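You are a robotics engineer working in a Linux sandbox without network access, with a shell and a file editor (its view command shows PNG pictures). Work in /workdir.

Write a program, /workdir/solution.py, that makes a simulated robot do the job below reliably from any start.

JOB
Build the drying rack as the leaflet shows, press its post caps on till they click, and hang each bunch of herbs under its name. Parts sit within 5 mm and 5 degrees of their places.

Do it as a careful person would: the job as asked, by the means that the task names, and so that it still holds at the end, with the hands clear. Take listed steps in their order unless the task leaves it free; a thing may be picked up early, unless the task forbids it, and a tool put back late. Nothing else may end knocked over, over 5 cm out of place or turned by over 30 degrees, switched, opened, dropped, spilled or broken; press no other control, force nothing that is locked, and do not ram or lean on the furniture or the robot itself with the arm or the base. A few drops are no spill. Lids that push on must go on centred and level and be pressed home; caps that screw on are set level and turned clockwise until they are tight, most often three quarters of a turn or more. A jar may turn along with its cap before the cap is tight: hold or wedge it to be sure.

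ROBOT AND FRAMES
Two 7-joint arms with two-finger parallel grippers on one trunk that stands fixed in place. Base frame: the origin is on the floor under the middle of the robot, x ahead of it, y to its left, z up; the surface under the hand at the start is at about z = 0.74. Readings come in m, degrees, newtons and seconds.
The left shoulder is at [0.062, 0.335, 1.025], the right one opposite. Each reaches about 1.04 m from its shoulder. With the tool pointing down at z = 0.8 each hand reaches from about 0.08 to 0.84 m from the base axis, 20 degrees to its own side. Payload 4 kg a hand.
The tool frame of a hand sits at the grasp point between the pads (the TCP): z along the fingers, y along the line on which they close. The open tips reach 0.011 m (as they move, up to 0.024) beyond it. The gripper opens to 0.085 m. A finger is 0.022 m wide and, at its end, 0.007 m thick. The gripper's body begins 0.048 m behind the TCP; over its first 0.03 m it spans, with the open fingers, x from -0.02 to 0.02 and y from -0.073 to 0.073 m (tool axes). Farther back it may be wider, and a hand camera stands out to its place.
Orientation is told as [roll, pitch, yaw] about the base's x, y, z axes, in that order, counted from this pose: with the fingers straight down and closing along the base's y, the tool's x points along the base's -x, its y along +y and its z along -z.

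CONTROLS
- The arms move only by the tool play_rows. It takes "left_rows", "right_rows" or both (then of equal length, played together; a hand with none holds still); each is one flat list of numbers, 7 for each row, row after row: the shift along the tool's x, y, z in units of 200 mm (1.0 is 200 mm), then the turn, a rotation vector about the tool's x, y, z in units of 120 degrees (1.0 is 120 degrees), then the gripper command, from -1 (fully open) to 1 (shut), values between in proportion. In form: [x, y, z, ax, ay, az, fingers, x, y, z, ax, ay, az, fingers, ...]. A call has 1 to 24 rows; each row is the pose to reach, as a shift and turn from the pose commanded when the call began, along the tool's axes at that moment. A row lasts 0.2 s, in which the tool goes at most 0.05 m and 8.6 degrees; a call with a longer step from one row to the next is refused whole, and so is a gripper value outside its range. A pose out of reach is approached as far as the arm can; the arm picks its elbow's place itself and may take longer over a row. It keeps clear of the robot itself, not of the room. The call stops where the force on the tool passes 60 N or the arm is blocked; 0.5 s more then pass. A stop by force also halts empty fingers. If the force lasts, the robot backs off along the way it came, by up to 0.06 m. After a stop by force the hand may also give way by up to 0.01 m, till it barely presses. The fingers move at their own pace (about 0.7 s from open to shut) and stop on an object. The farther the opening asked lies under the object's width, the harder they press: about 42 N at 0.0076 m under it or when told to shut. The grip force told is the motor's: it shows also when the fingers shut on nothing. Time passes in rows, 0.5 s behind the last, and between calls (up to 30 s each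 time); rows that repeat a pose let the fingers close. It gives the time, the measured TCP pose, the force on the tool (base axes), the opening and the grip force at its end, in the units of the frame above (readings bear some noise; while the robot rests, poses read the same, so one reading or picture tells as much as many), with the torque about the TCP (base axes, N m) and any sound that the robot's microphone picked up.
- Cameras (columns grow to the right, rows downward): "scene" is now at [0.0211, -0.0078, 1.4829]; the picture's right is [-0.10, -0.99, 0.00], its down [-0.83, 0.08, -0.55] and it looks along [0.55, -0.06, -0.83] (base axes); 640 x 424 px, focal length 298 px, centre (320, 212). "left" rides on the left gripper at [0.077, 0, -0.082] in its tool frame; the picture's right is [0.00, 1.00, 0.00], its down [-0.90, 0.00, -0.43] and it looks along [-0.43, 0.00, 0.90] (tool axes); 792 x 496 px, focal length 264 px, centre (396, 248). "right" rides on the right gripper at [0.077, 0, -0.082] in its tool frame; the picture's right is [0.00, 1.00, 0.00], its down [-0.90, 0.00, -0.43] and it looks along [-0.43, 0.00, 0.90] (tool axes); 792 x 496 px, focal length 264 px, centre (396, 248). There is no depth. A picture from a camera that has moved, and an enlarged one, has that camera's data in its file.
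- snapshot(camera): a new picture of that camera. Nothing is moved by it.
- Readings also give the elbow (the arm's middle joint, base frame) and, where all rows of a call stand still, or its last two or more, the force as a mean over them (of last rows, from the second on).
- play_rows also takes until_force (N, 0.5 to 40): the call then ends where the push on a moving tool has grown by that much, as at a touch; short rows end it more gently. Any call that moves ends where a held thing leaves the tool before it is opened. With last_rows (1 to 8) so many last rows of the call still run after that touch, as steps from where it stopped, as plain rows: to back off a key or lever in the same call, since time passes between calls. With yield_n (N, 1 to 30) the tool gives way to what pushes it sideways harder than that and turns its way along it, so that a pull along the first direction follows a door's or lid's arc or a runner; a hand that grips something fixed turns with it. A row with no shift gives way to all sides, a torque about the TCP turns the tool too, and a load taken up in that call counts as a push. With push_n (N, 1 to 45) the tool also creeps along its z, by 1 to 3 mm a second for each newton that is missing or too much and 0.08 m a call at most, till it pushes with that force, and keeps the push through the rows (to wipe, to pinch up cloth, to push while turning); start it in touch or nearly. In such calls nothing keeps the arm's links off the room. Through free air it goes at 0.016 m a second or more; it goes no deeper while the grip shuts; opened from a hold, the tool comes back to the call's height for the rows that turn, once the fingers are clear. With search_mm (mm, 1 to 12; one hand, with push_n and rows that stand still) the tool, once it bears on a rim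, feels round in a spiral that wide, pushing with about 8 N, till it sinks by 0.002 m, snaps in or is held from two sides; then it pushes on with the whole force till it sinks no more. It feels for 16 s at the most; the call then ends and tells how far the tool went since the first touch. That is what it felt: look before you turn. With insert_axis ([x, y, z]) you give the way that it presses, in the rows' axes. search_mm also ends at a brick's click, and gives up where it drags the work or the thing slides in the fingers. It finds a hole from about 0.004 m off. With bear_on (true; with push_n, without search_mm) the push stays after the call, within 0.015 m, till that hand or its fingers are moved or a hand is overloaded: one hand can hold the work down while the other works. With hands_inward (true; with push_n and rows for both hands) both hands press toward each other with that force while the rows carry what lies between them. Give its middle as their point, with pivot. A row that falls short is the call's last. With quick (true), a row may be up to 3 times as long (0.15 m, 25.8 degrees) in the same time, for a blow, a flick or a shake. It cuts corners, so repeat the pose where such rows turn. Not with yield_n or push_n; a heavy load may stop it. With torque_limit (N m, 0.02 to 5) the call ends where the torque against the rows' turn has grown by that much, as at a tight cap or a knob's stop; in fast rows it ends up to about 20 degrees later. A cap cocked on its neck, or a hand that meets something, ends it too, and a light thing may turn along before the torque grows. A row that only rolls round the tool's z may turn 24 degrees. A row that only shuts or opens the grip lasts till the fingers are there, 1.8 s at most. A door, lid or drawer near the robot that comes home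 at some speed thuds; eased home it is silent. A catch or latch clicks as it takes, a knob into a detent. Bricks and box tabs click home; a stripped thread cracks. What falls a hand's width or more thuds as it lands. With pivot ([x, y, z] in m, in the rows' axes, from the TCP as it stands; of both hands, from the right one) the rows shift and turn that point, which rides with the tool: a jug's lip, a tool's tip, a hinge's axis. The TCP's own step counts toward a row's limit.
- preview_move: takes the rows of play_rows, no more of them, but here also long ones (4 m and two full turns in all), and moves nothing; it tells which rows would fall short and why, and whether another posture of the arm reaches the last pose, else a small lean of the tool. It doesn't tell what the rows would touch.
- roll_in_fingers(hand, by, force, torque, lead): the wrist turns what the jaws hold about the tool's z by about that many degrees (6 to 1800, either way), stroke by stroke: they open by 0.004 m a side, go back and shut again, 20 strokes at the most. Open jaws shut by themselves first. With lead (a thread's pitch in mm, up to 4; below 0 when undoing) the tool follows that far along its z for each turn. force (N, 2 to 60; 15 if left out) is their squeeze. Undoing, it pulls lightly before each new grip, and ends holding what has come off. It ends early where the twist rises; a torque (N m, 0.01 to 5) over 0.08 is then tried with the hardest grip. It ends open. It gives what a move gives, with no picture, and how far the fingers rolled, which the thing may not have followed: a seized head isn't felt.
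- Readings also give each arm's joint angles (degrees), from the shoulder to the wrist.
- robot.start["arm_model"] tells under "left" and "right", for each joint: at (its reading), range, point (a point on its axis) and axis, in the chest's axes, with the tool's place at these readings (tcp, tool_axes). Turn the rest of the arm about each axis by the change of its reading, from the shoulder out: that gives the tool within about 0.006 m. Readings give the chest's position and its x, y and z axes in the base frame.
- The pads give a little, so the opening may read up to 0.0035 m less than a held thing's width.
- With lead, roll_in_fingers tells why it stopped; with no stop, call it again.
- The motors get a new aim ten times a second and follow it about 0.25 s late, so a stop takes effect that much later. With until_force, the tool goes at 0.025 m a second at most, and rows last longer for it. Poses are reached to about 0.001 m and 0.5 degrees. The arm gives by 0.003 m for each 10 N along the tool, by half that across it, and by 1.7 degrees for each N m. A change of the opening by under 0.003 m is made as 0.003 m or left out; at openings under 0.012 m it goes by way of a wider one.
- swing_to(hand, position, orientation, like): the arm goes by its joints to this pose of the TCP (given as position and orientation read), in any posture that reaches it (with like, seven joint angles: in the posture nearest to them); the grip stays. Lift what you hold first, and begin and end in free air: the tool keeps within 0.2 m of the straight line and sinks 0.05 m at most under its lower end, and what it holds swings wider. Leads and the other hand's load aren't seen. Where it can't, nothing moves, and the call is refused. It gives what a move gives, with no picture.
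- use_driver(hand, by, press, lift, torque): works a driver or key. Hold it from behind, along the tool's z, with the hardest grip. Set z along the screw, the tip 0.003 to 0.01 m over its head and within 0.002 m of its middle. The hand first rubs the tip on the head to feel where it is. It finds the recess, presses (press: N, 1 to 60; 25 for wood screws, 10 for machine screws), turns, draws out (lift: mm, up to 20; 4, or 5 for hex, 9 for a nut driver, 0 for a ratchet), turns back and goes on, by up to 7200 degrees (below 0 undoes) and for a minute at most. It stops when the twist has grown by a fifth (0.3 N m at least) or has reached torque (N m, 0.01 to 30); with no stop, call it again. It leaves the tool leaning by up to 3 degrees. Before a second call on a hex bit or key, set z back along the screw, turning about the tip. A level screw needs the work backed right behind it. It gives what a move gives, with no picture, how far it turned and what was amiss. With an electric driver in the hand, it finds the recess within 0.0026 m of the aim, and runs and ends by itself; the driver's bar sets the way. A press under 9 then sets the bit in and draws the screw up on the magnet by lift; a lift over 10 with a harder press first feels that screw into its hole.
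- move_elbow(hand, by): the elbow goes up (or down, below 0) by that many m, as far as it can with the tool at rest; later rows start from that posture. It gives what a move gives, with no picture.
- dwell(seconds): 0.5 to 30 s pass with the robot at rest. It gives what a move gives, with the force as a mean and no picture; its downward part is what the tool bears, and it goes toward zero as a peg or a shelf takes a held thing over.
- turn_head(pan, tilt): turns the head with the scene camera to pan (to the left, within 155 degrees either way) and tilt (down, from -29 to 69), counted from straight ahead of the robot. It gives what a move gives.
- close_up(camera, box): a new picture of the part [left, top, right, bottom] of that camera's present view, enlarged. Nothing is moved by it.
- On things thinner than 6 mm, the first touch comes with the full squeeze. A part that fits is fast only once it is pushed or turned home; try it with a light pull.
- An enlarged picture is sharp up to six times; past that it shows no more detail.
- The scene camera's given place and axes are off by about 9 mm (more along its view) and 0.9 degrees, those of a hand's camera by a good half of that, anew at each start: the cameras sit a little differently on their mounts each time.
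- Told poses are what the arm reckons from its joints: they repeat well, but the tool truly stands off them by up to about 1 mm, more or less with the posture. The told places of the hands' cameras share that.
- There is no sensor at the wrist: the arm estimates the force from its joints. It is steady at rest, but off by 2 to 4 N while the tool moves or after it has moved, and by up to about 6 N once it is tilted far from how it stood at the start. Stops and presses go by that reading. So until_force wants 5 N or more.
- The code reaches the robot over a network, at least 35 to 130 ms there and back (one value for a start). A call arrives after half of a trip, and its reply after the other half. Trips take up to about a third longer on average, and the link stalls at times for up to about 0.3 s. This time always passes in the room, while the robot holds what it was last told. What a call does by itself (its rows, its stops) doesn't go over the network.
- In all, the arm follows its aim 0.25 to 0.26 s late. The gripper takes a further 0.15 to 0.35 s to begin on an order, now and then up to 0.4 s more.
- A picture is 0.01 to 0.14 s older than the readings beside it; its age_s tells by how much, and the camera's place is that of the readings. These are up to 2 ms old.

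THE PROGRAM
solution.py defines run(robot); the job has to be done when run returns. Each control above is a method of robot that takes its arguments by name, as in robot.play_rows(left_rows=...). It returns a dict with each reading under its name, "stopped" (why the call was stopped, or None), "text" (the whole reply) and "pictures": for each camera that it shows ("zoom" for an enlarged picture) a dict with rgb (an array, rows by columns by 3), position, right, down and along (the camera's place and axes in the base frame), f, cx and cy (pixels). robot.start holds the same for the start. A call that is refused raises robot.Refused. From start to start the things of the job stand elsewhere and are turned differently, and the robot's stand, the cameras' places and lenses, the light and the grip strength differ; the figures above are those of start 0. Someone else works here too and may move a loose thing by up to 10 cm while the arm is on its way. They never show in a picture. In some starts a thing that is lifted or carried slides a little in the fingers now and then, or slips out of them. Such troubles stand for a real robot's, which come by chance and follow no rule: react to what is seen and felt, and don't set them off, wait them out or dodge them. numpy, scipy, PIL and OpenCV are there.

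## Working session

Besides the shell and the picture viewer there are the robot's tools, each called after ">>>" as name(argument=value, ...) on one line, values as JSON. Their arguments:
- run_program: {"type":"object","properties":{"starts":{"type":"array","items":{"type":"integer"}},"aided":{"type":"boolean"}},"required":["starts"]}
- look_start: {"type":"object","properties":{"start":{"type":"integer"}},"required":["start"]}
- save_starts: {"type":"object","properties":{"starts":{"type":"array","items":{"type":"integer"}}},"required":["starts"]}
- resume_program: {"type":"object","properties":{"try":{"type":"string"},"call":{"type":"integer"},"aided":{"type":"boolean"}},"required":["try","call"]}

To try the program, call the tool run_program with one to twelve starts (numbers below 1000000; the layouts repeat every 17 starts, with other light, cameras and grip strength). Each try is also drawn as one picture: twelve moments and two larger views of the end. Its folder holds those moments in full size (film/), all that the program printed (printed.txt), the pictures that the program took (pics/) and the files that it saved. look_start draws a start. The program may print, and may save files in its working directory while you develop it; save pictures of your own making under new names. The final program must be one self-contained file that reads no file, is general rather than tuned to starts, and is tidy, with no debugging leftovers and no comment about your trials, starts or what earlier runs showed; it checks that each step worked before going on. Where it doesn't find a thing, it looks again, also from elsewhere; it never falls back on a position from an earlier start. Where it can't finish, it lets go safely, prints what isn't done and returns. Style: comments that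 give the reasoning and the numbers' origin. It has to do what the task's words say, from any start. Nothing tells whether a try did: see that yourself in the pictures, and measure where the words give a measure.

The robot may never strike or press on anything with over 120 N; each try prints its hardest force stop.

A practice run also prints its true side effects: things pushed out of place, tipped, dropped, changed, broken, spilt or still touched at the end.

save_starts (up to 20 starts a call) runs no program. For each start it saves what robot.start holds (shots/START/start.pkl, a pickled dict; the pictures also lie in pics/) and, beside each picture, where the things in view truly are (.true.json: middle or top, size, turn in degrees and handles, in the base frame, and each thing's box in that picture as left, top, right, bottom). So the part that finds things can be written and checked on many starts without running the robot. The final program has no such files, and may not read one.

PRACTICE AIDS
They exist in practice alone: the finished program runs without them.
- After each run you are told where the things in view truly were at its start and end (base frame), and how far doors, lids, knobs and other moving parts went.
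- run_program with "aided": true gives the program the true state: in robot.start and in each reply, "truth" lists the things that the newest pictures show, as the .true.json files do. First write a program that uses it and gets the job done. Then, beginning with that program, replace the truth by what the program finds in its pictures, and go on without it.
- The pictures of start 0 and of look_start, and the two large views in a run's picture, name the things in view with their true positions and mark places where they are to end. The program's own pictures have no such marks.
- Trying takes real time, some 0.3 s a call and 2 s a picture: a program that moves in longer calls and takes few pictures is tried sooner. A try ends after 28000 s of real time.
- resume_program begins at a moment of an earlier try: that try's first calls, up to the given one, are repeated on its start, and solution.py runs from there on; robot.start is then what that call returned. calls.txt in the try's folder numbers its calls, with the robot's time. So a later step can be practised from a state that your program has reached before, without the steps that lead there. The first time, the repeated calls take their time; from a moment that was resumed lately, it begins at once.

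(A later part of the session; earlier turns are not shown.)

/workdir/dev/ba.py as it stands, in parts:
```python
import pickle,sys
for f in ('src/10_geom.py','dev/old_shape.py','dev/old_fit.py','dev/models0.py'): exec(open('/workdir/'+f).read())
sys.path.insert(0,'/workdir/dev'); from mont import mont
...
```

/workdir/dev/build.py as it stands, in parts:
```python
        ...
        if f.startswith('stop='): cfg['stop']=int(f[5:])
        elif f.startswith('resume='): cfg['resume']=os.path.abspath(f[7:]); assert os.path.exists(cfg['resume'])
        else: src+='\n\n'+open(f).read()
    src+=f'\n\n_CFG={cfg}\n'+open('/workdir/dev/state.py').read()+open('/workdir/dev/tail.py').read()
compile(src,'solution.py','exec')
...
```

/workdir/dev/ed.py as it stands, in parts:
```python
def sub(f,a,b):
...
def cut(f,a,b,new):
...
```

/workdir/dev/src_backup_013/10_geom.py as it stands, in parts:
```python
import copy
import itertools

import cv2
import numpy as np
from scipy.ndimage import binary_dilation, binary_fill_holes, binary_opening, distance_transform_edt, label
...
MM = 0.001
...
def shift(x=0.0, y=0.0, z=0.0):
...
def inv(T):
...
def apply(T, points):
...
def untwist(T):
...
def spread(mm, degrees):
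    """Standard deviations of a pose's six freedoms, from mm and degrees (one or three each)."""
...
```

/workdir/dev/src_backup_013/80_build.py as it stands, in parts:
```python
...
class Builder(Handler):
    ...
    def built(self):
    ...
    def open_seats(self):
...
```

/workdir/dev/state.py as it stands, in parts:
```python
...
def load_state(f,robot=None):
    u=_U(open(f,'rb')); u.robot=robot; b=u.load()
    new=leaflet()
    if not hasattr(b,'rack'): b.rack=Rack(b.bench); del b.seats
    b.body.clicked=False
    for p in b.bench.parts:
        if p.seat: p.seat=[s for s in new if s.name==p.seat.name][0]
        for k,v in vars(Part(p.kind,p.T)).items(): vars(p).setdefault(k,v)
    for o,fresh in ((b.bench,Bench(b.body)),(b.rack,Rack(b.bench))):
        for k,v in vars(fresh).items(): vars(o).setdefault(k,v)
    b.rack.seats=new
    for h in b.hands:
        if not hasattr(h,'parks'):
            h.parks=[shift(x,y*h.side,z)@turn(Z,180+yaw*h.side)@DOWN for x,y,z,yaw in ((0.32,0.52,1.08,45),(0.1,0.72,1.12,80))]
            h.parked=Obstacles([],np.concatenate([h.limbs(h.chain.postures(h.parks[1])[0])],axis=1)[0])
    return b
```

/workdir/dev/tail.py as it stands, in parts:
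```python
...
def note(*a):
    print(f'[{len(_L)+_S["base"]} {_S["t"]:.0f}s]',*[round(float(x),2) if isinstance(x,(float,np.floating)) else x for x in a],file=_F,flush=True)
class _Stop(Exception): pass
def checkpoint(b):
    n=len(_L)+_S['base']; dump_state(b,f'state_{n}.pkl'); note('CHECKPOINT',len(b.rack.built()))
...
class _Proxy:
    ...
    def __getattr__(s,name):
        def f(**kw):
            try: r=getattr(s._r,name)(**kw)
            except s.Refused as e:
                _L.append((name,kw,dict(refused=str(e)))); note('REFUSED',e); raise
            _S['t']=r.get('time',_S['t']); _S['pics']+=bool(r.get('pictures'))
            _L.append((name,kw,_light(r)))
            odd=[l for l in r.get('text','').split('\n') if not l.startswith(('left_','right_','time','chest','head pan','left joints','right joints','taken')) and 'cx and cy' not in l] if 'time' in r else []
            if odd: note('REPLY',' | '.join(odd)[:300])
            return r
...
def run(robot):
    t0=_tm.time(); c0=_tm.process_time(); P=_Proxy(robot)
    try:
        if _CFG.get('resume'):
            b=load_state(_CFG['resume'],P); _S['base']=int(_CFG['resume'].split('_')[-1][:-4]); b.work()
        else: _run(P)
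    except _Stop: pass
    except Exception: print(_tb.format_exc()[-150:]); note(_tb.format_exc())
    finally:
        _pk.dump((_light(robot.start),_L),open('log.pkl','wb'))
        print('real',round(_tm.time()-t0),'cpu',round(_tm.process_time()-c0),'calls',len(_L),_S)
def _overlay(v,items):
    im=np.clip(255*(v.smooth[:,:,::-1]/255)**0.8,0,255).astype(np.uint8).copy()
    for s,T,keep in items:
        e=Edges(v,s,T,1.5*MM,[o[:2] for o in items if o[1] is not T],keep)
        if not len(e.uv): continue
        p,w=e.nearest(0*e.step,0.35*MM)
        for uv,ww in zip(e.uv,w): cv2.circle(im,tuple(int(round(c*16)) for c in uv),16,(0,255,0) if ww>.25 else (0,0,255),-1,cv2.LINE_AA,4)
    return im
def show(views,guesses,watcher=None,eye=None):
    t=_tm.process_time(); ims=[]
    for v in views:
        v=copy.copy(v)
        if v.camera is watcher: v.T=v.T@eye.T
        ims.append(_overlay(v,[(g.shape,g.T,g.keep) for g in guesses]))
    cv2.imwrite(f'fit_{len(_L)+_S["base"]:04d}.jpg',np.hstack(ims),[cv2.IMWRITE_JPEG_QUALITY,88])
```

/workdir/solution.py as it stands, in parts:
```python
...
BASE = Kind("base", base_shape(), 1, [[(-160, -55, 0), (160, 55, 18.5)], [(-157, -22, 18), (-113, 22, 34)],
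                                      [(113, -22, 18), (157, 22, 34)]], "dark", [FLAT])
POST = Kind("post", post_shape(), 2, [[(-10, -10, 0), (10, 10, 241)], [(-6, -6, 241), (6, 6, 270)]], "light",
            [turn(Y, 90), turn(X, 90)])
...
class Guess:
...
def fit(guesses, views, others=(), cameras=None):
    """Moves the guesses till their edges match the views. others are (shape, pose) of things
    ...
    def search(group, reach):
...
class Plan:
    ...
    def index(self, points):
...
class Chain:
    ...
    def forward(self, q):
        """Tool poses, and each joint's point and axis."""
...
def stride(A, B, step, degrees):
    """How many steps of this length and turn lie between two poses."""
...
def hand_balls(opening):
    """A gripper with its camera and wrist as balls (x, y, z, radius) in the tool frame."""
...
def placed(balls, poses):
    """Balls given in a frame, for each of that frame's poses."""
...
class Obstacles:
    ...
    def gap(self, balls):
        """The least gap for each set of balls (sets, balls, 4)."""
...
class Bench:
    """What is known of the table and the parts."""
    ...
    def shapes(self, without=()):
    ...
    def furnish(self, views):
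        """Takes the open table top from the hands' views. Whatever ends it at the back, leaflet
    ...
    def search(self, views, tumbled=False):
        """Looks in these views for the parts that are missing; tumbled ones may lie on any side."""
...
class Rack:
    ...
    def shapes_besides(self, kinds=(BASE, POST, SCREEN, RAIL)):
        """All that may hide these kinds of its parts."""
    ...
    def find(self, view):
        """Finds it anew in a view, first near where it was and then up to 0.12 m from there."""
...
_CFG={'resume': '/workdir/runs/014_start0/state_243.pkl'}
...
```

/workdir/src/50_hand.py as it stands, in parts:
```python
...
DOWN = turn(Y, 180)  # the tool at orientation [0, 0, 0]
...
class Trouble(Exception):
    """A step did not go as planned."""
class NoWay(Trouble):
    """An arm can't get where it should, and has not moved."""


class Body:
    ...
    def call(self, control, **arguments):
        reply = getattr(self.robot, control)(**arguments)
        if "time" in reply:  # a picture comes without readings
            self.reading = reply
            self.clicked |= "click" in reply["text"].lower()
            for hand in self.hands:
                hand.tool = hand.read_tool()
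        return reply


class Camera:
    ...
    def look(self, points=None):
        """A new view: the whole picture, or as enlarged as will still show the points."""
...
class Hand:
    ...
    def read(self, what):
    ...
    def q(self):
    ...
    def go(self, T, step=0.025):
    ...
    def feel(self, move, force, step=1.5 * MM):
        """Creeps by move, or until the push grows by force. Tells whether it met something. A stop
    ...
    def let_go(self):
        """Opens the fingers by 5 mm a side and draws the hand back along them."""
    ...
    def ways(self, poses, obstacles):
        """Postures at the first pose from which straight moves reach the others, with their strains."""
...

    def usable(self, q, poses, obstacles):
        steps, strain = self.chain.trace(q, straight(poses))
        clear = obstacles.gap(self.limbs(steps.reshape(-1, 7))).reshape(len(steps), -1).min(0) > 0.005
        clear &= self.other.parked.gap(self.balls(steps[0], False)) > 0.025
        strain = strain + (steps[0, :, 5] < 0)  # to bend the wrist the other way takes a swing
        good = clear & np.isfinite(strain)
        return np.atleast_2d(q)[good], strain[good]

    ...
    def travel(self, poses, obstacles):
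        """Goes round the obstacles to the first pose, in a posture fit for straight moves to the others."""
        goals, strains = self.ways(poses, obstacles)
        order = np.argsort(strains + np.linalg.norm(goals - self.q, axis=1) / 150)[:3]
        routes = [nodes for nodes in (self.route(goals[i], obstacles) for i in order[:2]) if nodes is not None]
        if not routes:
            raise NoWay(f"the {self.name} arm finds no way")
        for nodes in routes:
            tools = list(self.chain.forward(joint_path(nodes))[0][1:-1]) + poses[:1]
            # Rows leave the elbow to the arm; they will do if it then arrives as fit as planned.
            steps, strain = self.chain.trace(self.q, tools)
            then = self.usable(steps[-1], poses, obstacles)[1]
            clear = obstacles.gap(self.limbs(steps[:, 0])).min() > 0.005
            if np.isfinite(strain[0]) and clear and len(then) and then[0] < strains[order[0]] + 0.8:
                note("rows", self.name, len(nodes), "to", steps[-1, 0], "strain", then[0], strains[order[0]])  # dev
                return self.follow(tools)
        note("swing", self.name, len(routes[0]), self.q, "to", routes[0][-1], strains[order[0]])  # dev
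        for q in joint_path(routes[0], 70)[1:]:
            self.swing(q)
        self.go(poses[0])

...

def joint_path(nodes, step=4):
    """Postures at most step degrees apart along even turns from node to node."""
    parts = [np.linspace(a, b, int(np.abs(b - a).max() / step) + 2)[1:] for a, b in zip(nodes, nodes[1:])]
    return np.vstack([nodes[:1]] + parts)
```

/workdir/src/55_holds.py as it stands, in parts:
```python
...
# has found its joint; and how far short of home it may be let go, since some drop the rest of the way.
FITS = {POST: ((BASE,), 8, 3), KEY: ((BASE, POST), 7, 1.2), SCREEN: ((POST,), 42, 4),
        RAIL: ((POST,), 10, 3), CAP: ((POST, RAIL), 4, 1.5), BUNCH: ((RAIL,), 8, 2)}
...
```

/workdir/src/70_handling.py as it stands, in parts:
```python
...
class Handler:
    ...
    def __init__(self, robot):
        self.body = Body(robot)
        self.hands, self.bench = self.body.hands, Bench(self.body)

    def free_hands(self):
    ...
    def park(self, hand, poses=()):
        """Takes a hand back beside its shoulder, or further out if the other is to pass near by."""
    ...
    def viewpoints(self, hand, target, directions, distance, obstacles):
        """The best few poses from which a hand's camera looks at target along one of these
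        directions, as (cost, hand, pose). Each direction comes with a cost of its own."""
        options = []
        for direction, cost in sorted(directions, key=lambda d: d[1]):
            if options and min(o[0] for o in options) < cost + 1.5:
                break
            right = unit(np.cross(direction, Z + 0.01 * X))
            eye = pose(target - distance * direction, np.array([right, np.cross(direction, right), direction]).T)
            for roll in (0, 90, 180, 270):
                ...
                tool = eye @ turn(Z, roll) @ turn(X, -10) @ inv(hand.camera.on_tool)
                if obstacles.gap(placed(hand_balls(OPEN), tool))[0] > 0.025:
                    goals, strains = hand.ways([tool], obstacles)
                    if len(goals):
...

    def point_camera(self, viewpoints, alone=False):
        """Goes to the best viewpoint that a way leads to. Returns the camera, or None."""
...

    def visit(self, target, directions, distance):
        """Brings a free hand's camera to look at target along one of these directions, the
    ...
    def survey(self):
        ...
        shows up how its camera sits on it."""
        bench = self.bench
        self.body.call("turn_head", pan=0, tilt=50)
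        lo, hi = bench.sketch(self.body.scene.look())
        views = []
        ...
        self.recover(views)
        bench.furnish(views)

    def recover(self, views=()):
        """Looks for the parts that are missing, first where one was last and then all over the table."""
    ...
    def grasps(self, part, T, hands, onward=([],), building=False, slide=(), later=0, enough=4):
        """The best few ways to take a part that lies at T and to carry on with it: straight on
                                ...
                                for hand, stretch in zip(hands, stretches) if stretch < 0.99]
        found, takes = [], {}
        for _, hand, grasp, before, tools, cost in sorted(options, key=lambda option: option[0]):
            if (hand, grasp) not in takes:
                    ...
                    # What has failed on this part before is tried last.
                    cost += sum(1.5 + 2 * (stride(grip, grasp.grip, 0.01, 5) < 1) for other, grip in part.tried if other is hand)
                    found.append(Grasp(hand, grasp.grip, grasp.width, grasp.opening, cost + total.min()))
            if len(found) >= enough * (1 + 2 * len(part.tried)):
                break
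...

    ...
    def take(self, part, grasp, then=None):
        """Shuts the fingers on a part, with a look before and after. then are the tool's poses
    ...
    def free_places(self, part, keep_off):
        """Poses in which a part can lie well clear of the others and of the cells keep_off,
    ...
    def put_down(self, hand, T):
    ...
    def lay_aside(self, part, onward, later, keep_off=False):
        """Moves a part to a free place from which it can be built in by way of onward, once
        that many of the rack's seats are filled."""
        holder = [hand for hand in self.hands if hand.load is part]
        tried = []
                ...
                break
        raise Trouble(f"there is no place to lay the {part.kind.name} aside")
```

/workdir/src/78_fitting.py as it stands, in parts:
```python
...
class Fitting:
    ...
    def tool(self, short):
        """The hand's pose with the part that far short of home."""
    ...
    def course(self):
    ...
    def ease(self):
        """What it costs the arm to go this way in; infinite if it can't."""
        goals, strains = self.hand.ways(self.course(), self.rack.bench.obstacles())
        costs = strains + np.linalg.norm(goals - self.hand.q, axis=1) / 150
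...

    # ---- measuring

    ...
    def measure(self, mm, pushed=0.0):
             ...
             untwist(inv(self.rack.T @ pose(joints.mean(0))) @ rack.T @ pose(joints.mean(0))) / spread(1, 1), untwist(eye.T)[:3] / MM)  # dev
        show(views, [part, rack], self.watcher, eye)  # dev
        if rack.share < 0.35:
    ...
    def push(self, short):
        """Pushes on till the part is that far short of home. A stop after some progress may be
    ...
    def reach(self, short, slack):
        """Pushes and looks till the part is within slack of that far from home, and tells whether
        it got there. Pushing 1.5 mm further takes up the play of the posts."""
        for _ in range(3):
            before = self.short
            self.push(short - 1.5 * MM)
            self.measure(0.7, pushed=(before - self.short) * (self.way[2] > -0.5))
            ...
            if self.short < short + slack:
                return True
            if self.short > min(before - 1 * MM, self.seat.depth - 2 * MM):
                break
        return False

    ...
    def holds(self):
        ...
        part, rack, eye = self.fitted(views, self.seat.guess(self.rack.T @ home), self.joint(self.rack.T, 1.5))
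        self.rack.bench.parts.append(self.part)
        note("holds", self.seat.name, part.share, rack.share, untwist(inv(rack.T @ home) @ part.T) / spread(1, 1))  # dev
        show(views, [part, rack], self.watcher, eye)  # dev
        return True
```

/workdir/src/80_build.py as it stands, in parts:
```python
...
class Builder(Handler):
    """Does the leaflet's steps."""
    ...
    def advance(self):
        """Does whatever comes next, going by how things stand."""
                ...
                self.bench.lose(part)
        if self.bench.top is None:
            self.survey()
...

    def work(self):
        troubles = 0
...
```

```bash
cd /workdir/dev; python3 - <<'E'
from ed import sub, cut
sub('50_hand.py','''        reply = getattr(self.robot, control)(**arguments)
''','''        try:
            reply = getattr(self.robot, control)(**arguments)
        except self.robot.Refused as refusal:
            raise NoWay(f"{control} was refused ({refusal})") from refusal
''')
cut('50_hand.py','        for q in joint_path(routes[0], 70)[1:]:','def joint_path','''        for q in routes[0][1:]:
            self.swing(q)
        self.go(poses[0])

    def swing(self, goal):
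        """Turns the joints evenly to a posture, by up to 70 degrees at a time and by less where
        that is refused. It doesn't stop with the wrist straight, where a pose leaves the posture open."""
        stops = [q for q in joint_path(np.array([self.q, goal]), 10)[1:-1] if abs(q[5]) > 12] + [goal]
        count = len(stops)
        while stops:
            count = min(count, max(1, sum(np.abs(q - self.q).max() <= 70 for q in stops)))
            T = self.chain.forward(stops[count - 1])[0][0] @ DOWN
            angles = Rotation.from_matrix(T[:3, :3]).as_euler("xyz", degrees=True)
            try:
                self.body.call("swing_to", hand=self.name, position=T[:3, 3].tolist(), orientation=angles.tolist(),
                               like=stops[count - 1].tolist())
            except NoWay:
                if count == 1:
                    raise
                count //= 2
            else:
                stops, count = stops[count:], len(stops)


''')
sub('50_hand.py','''    """An arm can't get where it should, and has not moved."""''','''    """An arm can't get where it should."""''')
sub('50_hand.py','''    def usable(self''','''    def ease(self, poses, obstacles):
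        """What it costs the arm to get to the first pose and on to the others; infinite if it can't."""
        goals, strains = self.ways(poses, obstacles)
        return np.min(strains + np.linalg.norm(goals - self.q, axis=1) / 150, initial=np.inf)

    def usable(self''')
cut('70_handling.py','''                    goals, strains = hand.ways([tool], obstacles)''','''    def point_camera''','''                    options.append((cost + hand.ease([tool], obstacles), hand, tool))
        return [option for option in options if np.isfinite(option[0])]

''')
cut('78_fitting.py','''        goals, strains = self.hand.ways(self.course()''','''    # ---- measuring''','''        return self.hand.ease(self.course(), self.rack.bench.obstacles()) if self.clear() else np.inf

''')
cut('70_handling.py','''        holder = [hand for hand in self.hands if hand.load is part]''','''        raise Trouble(f"there is no place''','''        holder = next((hand for hand in self.hands if hand.load is part), None)
        obstacles, tried, best = self.bench.obstacles(), [], (np.inf, None, None)
        for T in self.free_places(part, keep_off):
            if any(stride(T, U, 0.06, 20) < 1 for U in tried):
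                continue
            tried.append(T)
            down, grasp = [shift(z=0.05) @ T, T], None
            if holder:
                tools = [U @ inv(holder.grip) for U in down]
                clear = obstacles.gap(placed(hand_balls(holder.width + 0.01), tools)).min() > 4 * MM
                cost = holder.ease(tools, obstacles) if clear else np.inf
            else:
                grasp = next(iter(self.grasps(part, part.T, self.free_hands(), [down], enough=2)), None)
                cost = grasp.cost if grasp else np.inf
            if cost < best[0]:
                again = self.grasps(part, T, self.hands, onward, True, later=later, enough=2)
                if again and cost + again[0].cost < best[0]:
                    best = cost + again[0].cost, T, grasp
            # Moves that cost about 2 each are easy ones; the longer the search, the less choosy.
            if best[0] < 4.5 + len(tried) / 15 or len(tried) > 200:
                break
        cost, T, grasp = best
        if T is not None:
            note("aside", part.kind.name, len(tried), cost, apply(T, part.kind.middle))  # dev
            if grasp:
                self.take(part, grasp)
            return self.put_down(holder or grasp.hand, T)
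''')
sub('70_handling.py','''for other, grip in part.tried if other is hand)''','''for other, grip in failed if other is hand)''')
sub('70_handling.py','''enough * (1 + 2 * len(part.tried))''','''enough * (1 + 2 * len(failed))''')
sub('70_handling.py','''        found, takes = [], {}
''','''        found, takes, failed = [], {}, part.tried if T is part.T else []
''')
sub('55_holds.py','KEY: ((BASE, POST), 7, 1.2)','KEY: ((BASE, POST), 7, 2.2)')
sub('78_fitting.py','Pushing 1.5 mm further','Pushing 2 mm further')
sub('78_fitting.py','self.push(short - 1.5 * MM)','self.push(short - 2 * MM)')
s=open('/workdir/src/78_fitting.py').read().replace('show(views, [part, rack], self.watcher, eye)','show(views, [part, rack], self.rack.shapes_besides(self.seat.hosts), self.watcher, eye)')
s=s.replace('''        self.rack.bench.parts.append(self.part)
        note("holds"''','''        note("holds"''').replace('''        return True


''','''        self.rack.bench.parts.append(self.part)
        return True


''') if False else s
s=s.replace('''        self.rack.bench.parts.append(self.part)
        note("holds", self.seat.name, part.share, rack.share, untwist(inv(rack.T @ home) @ part.T) / spread(1, 1))  # dev
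        show(views, [part, rack], self.rack.shapes_besides(self.seat.hosts), self.watcher, eye)  # dev
''','''        note("holds", self.seat.name, part.share, rack.share, untwist(inv(rack.T @ home) @ part.T) / spread(1, 1))  # dev
        show(views, [part, rack], self.rack.shapes_besides(self.seat.hosts), self.watcher, eye)  # dev
        self.rack.bench.parts.append(self.part)
''')
open('/workdir/src/78_fitting.py','w').write(s)
sub('70_handling.py','''        bench = self.bench
        self.body.call("turn_head"''','''        bench = self.bench
        bench.parts.clear()
        self.body.call("turn_head"''')
sub('70_handling.py','''        bench.furnish(views)
''','''        bench.furnish(views)
        self.surveyed = True
''')
sub('70_handling.py','''self.hands, self.bench = self.body.hands, Bench(self.body)''','''self.hands, self.bench, self.surveyed = self.body.hands, Bench(self.body), False''')
s=open('/workdir/src/80_build.py').read()
s=s.replace("if self.bench.top is None:","if not self.surveyed:")
s=s[:s.index("    def work(self):")]+'''    def inspect(self):
        """Looks the finished rack over from the front."""
        target, back = apply(self.rack.T, (0, 0, 0.16)), self.rack.T[:3, 1]
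        camera = self.visit(target, [back - steep * Z for steep in (0.4, 0.7, 0.2)], 0.3)
        if camera:
            view = camera.look(apply(self.rack.T, list(itertools.product((-0.17, 0.17), (-0.06, 0.06), (0, 0.3)))))
            self.rack.find(view)
            guesses = []
            for part in self.rack.built():
                guess = part.seat.guess(part.T)
                fit([guess], [view], self.bench.shapes([part]))
                guesses.append(guess)
                note("inspect", part.seat.name, guess.share, guess.score, untwist(inv(part.T) @ guess.T) / spread(1, 1))  # dev
            show([view], guesses)  # dev

    def work(self):
        """Fills the seats one by one. After a mishap the next step starts from what is then seen."""
        steps, mishap = Counter(), None
        while self.rack.open_seats():
            checkpoint(self)  # dev
            steps[self.rack.open_seats()[0]] += 1
            if max(steps.values()) > 16:  # a seat takes two steps if all goes well
                raise Trouble(mishap or "the parts can't be taken the right way round")
            try:
                self.advance()
                if not self.rack.open_seats():
                    self.inspect()
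            except Trouble as trouble:
                note("TROUBLE", trouble)  # dev
                mishap = str(trouble)

    def stand_down(self):
        """Lays down whatever the hands hold, and takes them clear of the rack."""
        for hand in self.hands:
            with suppress(Trouble):
                if hand.load:
                    self.lay_aside(hand.load, ([],), 0)
            with suppress(Trouble):
                if hand.load:  # no free place is in reach, so it goes down where it is
                    hand.feel((self.bench.level - hand.tool[2, 3]) * Z, 6, 4 * MM)
                    hand.let_go()
        for hand in self.hands + self.hands[:1]:  # the first may have to wait for the second
            with suppress(Trouble):
                self.park(hand)


def run(robot):
    builder = Builder(robot)
    try:
        builder.work()
        print("The rack is built and the herbs are hung.")
    except Trouble as trouble:
        print(f"Gave up: {trouble}. Not done: " + ", ".join(seat.name for seat in builder.rack.open_seats()) + ".")
    builder.stand_down()
'''
open('/workdir/src/80_build.py','w').write(s)
sub('10_geom.py','import itertools\n','import itertools\nfrom collections import Counter\nfrom contextlib import suppress\n')
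s=open('/workdir/dev/tail.py').read()
s=s.replace("def _overlay(v,items):","def _overlay(v,items,others=()):").replace("[o[:2] for o in items if o[1] is not T],keep)","[o[:2] for o in items if o[1] is not T]+list(others),keep)")
s=s.replace("def show(views,guesses,watcher=None,eye=None):","def show(views,guesses,others=(),watcher=None,eye=None):").replace("for g in guesses]))","for g in guesses],others))")
s=s.replace("'taken'))","'taken','stopped in row'))").replace("b.work()","b.work(); b.stand_down()")
s=s.replace("""            if odd: note(""","""            if r.get('stopped') and 'as much as was asked' not in str(r['stopped']): odd.append(str(r['stopped']))
            if odd: note(""")
open('/workdir/dev/tail.py','w').write(s)
s=open('/workdir/dev/state.py').read()
s=s.replace("    b.body.clicked=False\n","    b.body.clicked=False; vars(b).setdefault('surveyed',True)\n")
open('/workdir/dev/state.py','w').write(s)
E
cd ..; python3 dev/build.py dev; python3 - <<'E'
import pickle
s,L=pickle.load(open('/workdir/runs/015_start0/log.pkl','rb'))
print([r['stopped'] for n,k,r in L if r.get('stopped')][:1])
E
cat > dev/names.py <<'E'
"""crude check for undefined globals and unused definitions"""
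import ast,builtins,sys,re
src=open('/workdir/solution.py').read(); t=ast.parse(src)
defined=set(dir(builtins))
for n in ast.walk(t):
    if isinstance(n,(ast.FunctionDef,ast.ClassDef)): defined.add(n.name)
    elif isinstance(n,ast.Name) and isinstance(n.ctx,ast.Store): defined.add(n.id)
    elif isinstance(n,ast.arg): defined.add(n.arg)
    elif isinstance(n,ast.alias): defined.add((n.asname or n.name).split('.')[0])
    elif isinstance(n,ast.ExceptHandler) and n.name: defined.add(n.name)
print('undefined',{n.id for n in ast.walk(t) if isinstance(n,ast.Name) and n.id not in defined})
used={n.id for n in ast.walk(t) if isinstance(n,ast.Name) and isinstance(n.ctx,ast.Load)}|{n.attr for n in ast.walk(t) if isinstance(n,ast.Attribute) and isinstance(n.ctx,ast.Load)}
print('unused',[n.name if not isinstance(n,ast.alias) else n.asname or n.name for n in ast.walk(t) if isinstance(n,(ast.FunctionDef,ast.ClassDef,ast.alias)) and (getattr(n,'asname',None) or n.name) not in used and not n.name.startswith('__')])
stored={n.attr for n in ast.walk(t) if isinstance(n,ast.Attribute) and isinstance(n.ctx,ast.Store)}
print('unknown self attrs',{n.attr for n in ast.walk(t) if isinstance(n,ast.Attribute) and isinstance(n.ctx,ast.Load) and re.search(r'(self|hand|rack|bench|fitting|seat|part|grasp)$',ast.unparse(n.value)) and n.attr not in stored|defined})
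print('unread attrs',stored-used)
E
python3 dev/names.py
```

```text
2445 lines
["stopped in row 9 (left hand): the force on the tool changed by as much as was asked; the commanded pose now lies on the row's line, as far along as the tool got"]
undefined set()
unused ['_get', '_none', '_io', '_os', 'persistent_id', 'persistent_load', '_js']
unknown self attrs set()
unread attrs {'wood'}
```

```bash
cd /workdir; python3 - <<'E'
s=open('/workdir/dev/tail.py').read()
s=s.replace("class _Stop(Exception): pass\n","""    if a[0]=='TROUBLE':
        _S['troubles']=_S.get('troubles',0)+1
        if _S['troubles']>_CFG.get('troubles',5): raise _Stop()
class _Stop(Exception): pass
""")
open('/workdir/dev/tail.py','w').write(s)
s=open('/workdir/dev/build.py').read()
s=s.replace("        elif f.startswith('resume=')","        elif f.startswith('troubles='): cfg['troubles']=int(f[9:])\n        elif f.startswith('resume=')")
open('/workdir/dev/build.py','w').write(s)
E
python3 dev/build.py dev
```

```text
2448 lines
```

>>> run_program(starts=[0,1,7,9])

```text
start 0: the program ran to its end; ended at 384 s after 171 calls; force stops 0; side effects: rack post2 is still touched; picture: runs/016_start0/film.png
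truly, at the start (base frame, m): rack base middle [0.608, -0.067, 0.757], turned -91.0 degrees; rack post middle [0.352, -0.06, 0.75], turned 87.0 degrees; drying screen middle [0.541, 0.175, 0.748], turned 5.0 degrees; wooden key middle [0.467, -0.579, 0.746], turned 83.0 degrees; wooden key middle [0.609, -0.456, 0.746], turned -162.0 degrees; rack post middle [0.412, -0.048, 0.75], turned 91.0 degrees; drying screen middle [0.652, 0.336, 0.748], turned 2.0 degrees; wooden key middle [0.394, -0.484, 0.746], turned -128.0 degrees; wooden key middle [0.472, -0.478, 0.746], turned 12.0 degrees; lavender bunch middle [0.569, -0.331, 0.752], turned -89.0 degrees; marigold bunch middle [0.441, -0.266, 0.752], turned -86.0 degrees; mint bunch middle [0.568, -0.383, 0.752], turned -92.0 degrees; rose bunch middle [0.385, -0.387, 0.752], turned -83.0 degrees; chamomile bunch middle [0.585, -0.272, 0.752], turned -96.0 degrees; cornflower bunch middle [0.416, -0.327, 0.752], turned -86.0 degrees; peg rail middle [0.485, -0.069, 0.749], turned -96.0 degrees
truly, at the end (base frame, m): rack base middle [0.617, -0.037, 0.757], turned -91.0 degrees; rack post middle [0.352, -0.06, 0.75], turned 87.0 degrees; drying screen middle [0.541, 0.175, 0.748], turned 5.0 degrees; wooden key middle [0.467, -0.579, 0.746], turned 83.0 degrees; wooden key middle [0.609, -0.456, 0.746], turned -162.0 degrees; rack post middle [0.309, -0.509, 1.065], turned 135.0 degrees; drying screen middle [0.652, 0.336, 0.748], turned 2.0 degrees; wooden key middle [0.394, -0.484, 0.746], turned -128.0 degrees; wooden key middle [0.472, -0.478, 0.746], turned 12.0 degrees; lavender bunch middle [0.569, -0.331, 0.752], turned -89.0 degrees; marigold bunch middle [0.441, -0.266, 0.752], turned -86.0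 degrees; mint bunch middle [0.568, -0.383, 0.752], turned -92.0 degrees; rose bunch middle [0.385, -0.387, 0.752], turned -83.0 degrees; chamomile bunch middle [0.526, -0.239, 0.752], turned -157.0 degrees; cornflower bunch middle [0.416, -0.327, 0.752], turned -86.0 degrees; peg rail middle [0.488, -0.058, 0.749], turned 84.0 degrees
real 415 cpu 42 calls 171 {'t': 384.2, 'pics': 42, 'base': 0, 'troubles': 6}

start 1: the program ran to its end; ended at 333 s after 180 calls; force stops 0; side effects: none; picture: runs/016_start1/film.png
truly, at the start (base frame, m): rack base middle [0.574, -0.055, 0.757], turned -98.0 degrees; rack post middle [0.28, -0.065, 0.75], turned 92.0 degrees; drying screen middle [0.418, 0.188, 0.748], turned 0.0 degrees; wooden key middle [0.343, -0.523, 0.746], turned -57.0 degrees; wooden key middle [0.601, -0.583, 0.746], turned -46.0 degrees; rack post middle [0.339, -0.03, 0.75], turned 83.0 degrees; drying screen middle [0.453, 0.351, 0.748], turned -3.0 degrees; wooden key middle [0.527, -0.503, 0.746], turned 166.0 degrees; wooden key middle [0.647, -0.469, 0.746], turned -157.0 degrees; lavender bunch middle [0.532, -0.322, 0.752], turned -84.0 degrees; marigold bunch middle [0.354, -0.268, 0.752], turned -88.0 degrees; mint bunch middle [0.552, -0.396, 0.752], turned -87.0 degrees; rose bunch middle [0.374, -0.429, 0.752], turned -57.0 degrees; chamomile bunch middle [0.495, -0.258, 0.752], turned -93.0 degrees; cornflower bunch middle [0.34, -0.337, 0.752], turned -92.0 degrees; peg rail middle [0.424, -0.048, 0.749], turned -94.0 degrees
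truly, at the end (base frame, m): rack base middle [0.574, -0.055, 0.757], turned -98.0 degrees; rack post middle [0.554, -0.188, 0.879], turned 82.0 degrees; drying screen middle [0.418, 0.188, 0.748], turned 0.0 degrees; wooden key middle [0.343, -0.523, 0.746], turned -57.0 degrees; wooden key middle [0.601, -0.583, 0.746], turned -46.0 degrees; rack post middle [0.593, 0.079, 0.879], turned -98.0 degrees; drying screen middle [0.453, 0.351, 0.748], turned -3.0 degrees; wooden key middle [0.527, -0.503, 0.746], turned 166.0 degrees; wooden key middle [0.588, 0.079, 0.796], turned -98.0 degrees; lavender bunch middle [0.532, -0.322, 0.752], turned -84.0 degrees; marigold bunch middle [0.354, -0.268, 0.752], turned -88.0 degrees; mint bunch middle [0.552, -0.396, 0.752], turned -87.0 degrees; rose bunch middle [0.374, -0.429, 0.752], turned -57.0 degrees; chamomile bunch middle [0.495, -0.258, 0.752], turned -93.0 degrees; cornflower bunch middle [0.34, -0.337, 0.752], turned -92.0 degrees; peg rail middle [0.424, -0.048, 0.749], turned -94.0 degrees
real 357 cpu 52 calls 180 {'t': 332.5, 'pics': 61, 'base': 0, 'troubles': 6}

start 7: the program ran to its end; ended at 143 s after 64 calls; force stops 0; side effects: rack post2 is still touched; rack beam is still touched; picture: runs/016_start7/film.png
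truly, at the start (base frame, m): rack base middle [0.712, -0.009, 0.757], turned -93.0 degrees; rack post middle [0.448, -0.012, 0.75], turned 92.0 degrees; drying screen middle [0.676, 0.234, 0.748], turned -177.0 degrees; wooden key middle [0.531, -0.484, 0.746], turned -10.0 degrees; wooden key middle [0.724, -0.531, 0.746], turned 138.0 degrees; rack post middle [0.493, -0.018, 0.75], turned 90.0 degrees; drying screen middle [0.62, 0.381, 0.748], turned 5.0 degrees; wooden key middle [0.464, -0.464, 0.746], turned 127.0 degrees; wooden key middle [0.639, -0.445, 0.746], turned -131.0 degrees; lavender bunch middle [0.682, -0.267, 0.752], turned -91.0 degrees; marigold bunch middle [0.525, -0.212, 0.752], turned -91.0 degrees; mint bunch middle [0.666, -0.355, 0.752], turned -98.0 degrees; rose bunch middle [0.506, -0.35, 0.752], turned -92.0 degrees; chamomile bunch middle [0.684, -0.215, 0.752], turned -87.0 degrees; cornflower bunch middle [0.541, -0.295, 0.752], turned -92.0 degrees; peg rail middle [0.576, -0.014, 0.749], turned -91.0 degrees
truly, at the end (base frame, m): rack base middle [0.66, 0.008, 0.757], turned -94.0 degrees; rack post middle [0.448, -0.012, 0.75], turned 92.0 degrees; drying screen middle [0.676, 0.234, 0.748], turned -177.0 degrees; wooden key middle [0.531, -0.484, 0.746], turned -10.0 degrees; wooden key middle [0.724, -0.531, 0.746], turned 138.0 degrees; rack post middle [0.671, 0.143, 0.947], turned 86.0 degrees; drying screen middle [0.62, 0.381, 0.748], turned 5.0 degrees; wooden key middle [0.464, -0.464, 0.746], turned 127.0 degrees; wooden key middle [0.639, -0.445, 0.746], turned -131.0 degrees; lavender bunch middle [0.682, -0.267, 0.752], turned -91.0 degrees; marigold bunch middle [0.525, -0.212, 0.752], turned -91.0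 degrees; mint bunch middle [0.666, -0.355, 0.752], turned -98.0 degrees; rose bunch middle [0.506, -0.35, 0.752], turned -92.0 degrees; chamomile bunch middle [0.684, -0.215, 0.752], turned -87.0 degrees; cornflower bunch middle [0.541, -0.295, 0.752], turned -92.0 degrees; peg rail middle [0.335, 0.508, 1.061], turned 45.0 degrees
real 160 cpu 22 calls 64 {'t': 142.6, 'pics': 14, 'base': 0, 'troubles': 6}

start 9: the program ran to its end; ended at 661 s after 466 calls; force stops 0; side effects: none; picture: runs/016_start9/film.png
truly, at the start (base frame, m): rack base middle [0.711, 0.079, 0.757], turned -3.0 degrees; rack post middle [0.341, 0.03, 0.75], turned 87.0 degrees; drying screen middle [0.47, 0.237, 0.748], turned -4.0 degrees; wooden key middle [0.517, -0.451, 0.746], turned 164.0 degrees; wooden key middle [0.365, -0.48, 0.746], turned 140.0 degrees; rack post middle [0.391, 0.006, 0.75], turned 88.0 degrees; drying screen middle [0.483, 0.357, 0.748], turned 0.0 degrees; wooden key middle [0.363, -0.411, 0.746], turned -98.0 degrees; wooden key middle [0.618, -0.414, 0.746], turned -70.0 degrees; lavender bunch middle [0.568, -0.263, 0.752], turned -90.0 degrees; marigold bunch middle [0.445, -0.193, 0.752], turned -89.0 degrees; mint bunch middle [0.571, -0.337, 0.752], turned -91.0 degrees; rose bunch middle [0.384, -0.341, 0.752], turned -98.0 degrees; chamomile bunch middle [0.601, -0.183, 0.752], turned -109.0 degrees; cornflower bunch middle [0.404, -0.261, 0.752], turned -100.0 degrees; peg rail middle [0.483, 0.013, 0.749], turned -91.0 degrees
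truly, at the end (base frame, m): rack base middle [0.647, 0.009, 0.757], turned -83.0 degrees; rack post middle [0.664, -0.126, 0.879], turned -83.0 degrees; drying screen middle [0.47, 0.237, 0.748], turned -4.0 degrees; wooden key middle [0.517, -0.451, 0.746], turned 164.0 degrees; wooden key middle [0.365, -0.48, 0.746], turned 140.0 degrees; rack post middle [0.631, 0.143, 0.879], turned 97.0 degrees; drying screen middle [0.483, 0.357, 0.748], turned 0.0 degrees; wooden key middle [0.363, -0.411, 0.746], turned -98.0 degrees; wooden key middle [0.618, -0.414, 0.746], turned -70.0 degrees; lavender bunch middle [0.568, -0.263, 0.752], turned -90.0 degrees; marigold bunch middle [0.445, -0.193, 0.752], turned -89.0 degrees; mint bunch middle [0.571, -0.337, 0.752], turned -91.0 degrees; rose bunch middle [0.384, -0.341, 0.752], turned -98.0 degrees; chamomile bunch middle [0.601, -0.183, 0.752], turned -109.0 degrees; cornflower bunch middle [0.404, -0.261, 0.752], turned -100.0 degrees; peg rail middle [0.476, 0.01, 0.749], turned -61.0 degrees
real 1001 cpu 79 calls 466 {'t': 660.7, 'pics': 109, 'base': 0, 'troubles': 6}
```

```bash
cd /workdir; cat > dev/n.sh <<'E'
#!/bin/bash
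# n.sh run [from] [count]: notes without the routine lines
grep -vE ' rows |CHECKPOINT|camera |pads |rough |^\[[0-9]+ [0-9]+s\] (screen|base|rail|post|bunch|key|cap) \[' runs/$1/notes.txt | sed -E 's/ +/ /g; s/\[ /[/g' | cut -c1-${W:-150} | tail -n +${2:-1} | head -${3:-60}
E
chmod +x dev/n.sh; for s in 0 7; do echo == $s; dev/n.sh 016_start$s 1 50; done
```

```text
== 0
[4 4s] swing left 2 [18.2 22.9 -20.9 78. 8. 80.6 141. ] to [-53.01 15.82 -79.58 97.28 15.8 80.17 151.05] 0.38
[18 50s] lettering 1.24
[18 50s] aside rail 1 4.41 [0.49 -0.06 0.75]
[18 50s] swing right 2 [50.5 31.4 12.1 112.7 45.6 19.3 96.4] to [30.04 39.07 -0.07 89.18 0.06 51.75 -125.97] 0.15
[25 68s] confirm rail 0.96 [-0.92 0.21 -1.01 0. -0.05 0. ]
[28 75s] took rail 23.9 41.3 [0.9 1.3 0.9]
[29 75s] confirm rail 0.93 [-0.09 -0.86 -0.21 0.03 0.07 -0.13]
[37 92s] confirm rail 0.94 [-1.15 0.35 -0.31 0.01 0.06 0.1 ]
[37 92s] aside bunch 4 4.76 [0.53 -0.24 0.75]
[40 99s] confirm bunch 0.93 [2.28 2.51 -1.36 -2.34 1.7 1.63]
[43 105s] took bunch 12.4 29.6 [2.6 0.5 0.3]
[44 105s] confirm bunch 0.82 [0.89 -1.64 -0.5 1.22 -0.32 -0.33]
[51 118s] confirm bunch 0.86 [-0.28 1.71 -0.64 -1.74 0.09 0.82]
[51 118s] fill the left post right 2.11 [0.41 -0.05 0.75]
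[54 123s] confirm post 0.94 [0.02 0.62 0.76 -0.04 0.01 -0. ]
[61 133s] took post 20.1 41.7 [0.9 0.4 0.8]
[62 133s] confirm post 0.9 [-0.02 0.19 0.21 -0.02 0. 0. ]
[67 151s] watch 69 [-0.27 0.92 -0.28]
[69 151s] measure 2 0.85 0.41 [1. -0.18 2.06 0.72 0.27 0.4 ] [4.69 6.95 0.58 -0.29 0.01 -0.7 ] [-1.25 1.33 0.31]
[75 157s] measure 2 0.89 0.28 [0.31 0.06 0.28 -0.38 -0.03 -0.17] [-0.92 1.68 -0.83 0.07 -0.03 0.11] [-1.24 1.48 0.39]
[79 167s] rack 0 0.58 [-3.43 1.61 -2.05 0.06 -0.03 0.5 ]
[79 167s] TROUBLE the rack is not where it stood
[84 188s] watch 70 [-0.27 0.92 -0.28]
[86 188s] measure 2 0.89 0.26 [1.57 0.05 2.42 -0.36 0.37 -0.15] [2.35 1.14 0.07 -0.02 0.02 -0.12] [-1.05 0.76 0.79]
[90 197s] rack 0 0.58 [0.36 0.51 -0.79 0.05 0.02 0.03]
[90 197s] TROUBLE the rack is not where it stood
[90 197s] aside post 1 3.39 [0.42 -0.04 0.75]
[98 219s] confirm post 0.91 [-0.15 -0.93 -0.06 -0.28 0.01 -0. ]
[98 219s] fill the left post right 1.98 [0.42 -0.04 0.75]
[101 223s] confirm post 0.94 [-0.2 -0.01 -0.29 -0. 0.03 0. ]
[104 230s] took post 20.1 42.1 [1.4 1. 1.7]
[105 230s] confirm post 0.94 [0.13 -0.79 0.52 -0.14 -0. -0. ]
[110 247s] watch 69 [-0.27 0.92 -0.28]
[112 247s] measure 2 0.92 0.31 [1.62 -0.09 1.94 0.27 -0.12 0.29] [1.48 1.22 0.52 -0.05 -0.01 -0.26] [-0.93 0.73 0.94]
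[116 256s] rack 0 0.59 [-0.06 0.29 -0.1 0.01 0.01 0.01]
[116 256s] TROUBLE the rack is not where it stood
[121 277s] watch 69 [-0.26 0.92 -0.28]
[123 277s] measure 2 0.83 0.29 [2.43 -0.16 2.69 0.43 0.19 0.41] [2.19 0.76 -0. -0.08 -0.01 -0.22] [-1.22 0.17 0.63]
[127 287s] rack 0 0.59 [0.07 0.02 -0.16 -0.01 0.01 0.01]
[127 287s] TROUBLE the rack is not where it stood
[127 287s] aside post 1 3.34 [0.42 -0.04 0.75]
[135 309s] confirm post 0.92 [-0.28 0.72 -3. 0.39 0.02 0. ]
[135 309s] fill the left post right 1.97 [0.42 -0.04 0.75]
[138 312s] confirm post 0.93 [0.06 0. 0.08 -0.01 0.01 -0. ]
[142 320s] took post 20.1 41.9 [1. 1.9 1.5]
[143 320s] confirm post 0.93 [0.19 -0.55 -0. -0.17 -0.01 -0. ]
[148 338s] watch 70 [-0.26 0.92 -0.29]
[150 338s] measure 2 0.92 0.29 [2.09 -0.16 1.79 0.35 -0.21 0.39] [1.55 1.09 0.16 -0.06 -0.02 -0.25] [-0.9 0.47 1.01]
[154 347s] rack 0 0.59 [0.46 0.17 0.12 0. -0. -0.04]
[154 347s] TROUBLE the rack is not where it stood
== 7
[2 1s] swing right 2 [117.6 -37.7 77. 93.6 36.8 95. 139.8] to [-27.09 21.66 -52.92 84.22 17.27 82.66 153.95] 0.25
[7 11s] swing left 2 [20.2 27.5 -22.5 81.6 10.6 72.9 136.5] to [-39.47 26.85 -68.58 84.77 24.95 85.25 150.99] 0.3
[20 57s] lettering 1.12
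[20 57s] path 7 [0.66 0.01] -88.62 ['rail']
[25 72s] confirm rail 0.94 [0.08 0.18 -0.34 0. -0.07 0.02]
[32 82s] took rail 24.1 35.7 [-0.3 -1.2 1.3]
[33 82s] confirm rail 0.93 [-0.06 0.06 -0.04 0.02 0.04 -0.16]
[34 84s] path 7 [0.66 0.01] -93.62 []
[38 95s] confirm base 0.88 [-0.4 -0.19 -0.31 0.01 -0.06 -0.02]
[41 101s] took base 43.9 35.9 [0.9 -0.8 0.7]
[42 101s] confirm base 0.91 [-0. -0.23 0.28 -0.08 0.02 -0.01]
[49 116s] rack 0 0.86 [-0.4 0.45 -0.68 -0.06 0.03 -0.23]
[49 116s] fill the left post right 2.14 [0.49 -0.02 0.75]
[52 123s] confirm post 0.97 [-0.4 -0.81 0.59 -0.04 0. -0. ]
[58 131s] took post 20.2 32.8 [0. 0.8 0.2]
[59 131s] confirm post 0.95 [-0.18 -0.71 0.59 -0.01 0. 0. ]
[62 141s] watch 68 None
[63 141s] measure 1 0.9 0.0 [-0.01 -0.01 0.36 -0.02 0.14 0.04] [-0.02 0.07 -0.07 -0.12 -0.03 0. ] [0. 0. 0.]
[64 143s] TROUBLE the rack can't be found
[64 143s] TROUBLE not found: base
[64 143s] TROUBLE not found: base
[64 143s] TROUBLE not found: base
[64 143s] TROUBLE not found: base
[64 143s] TROUBLE not found: base
```

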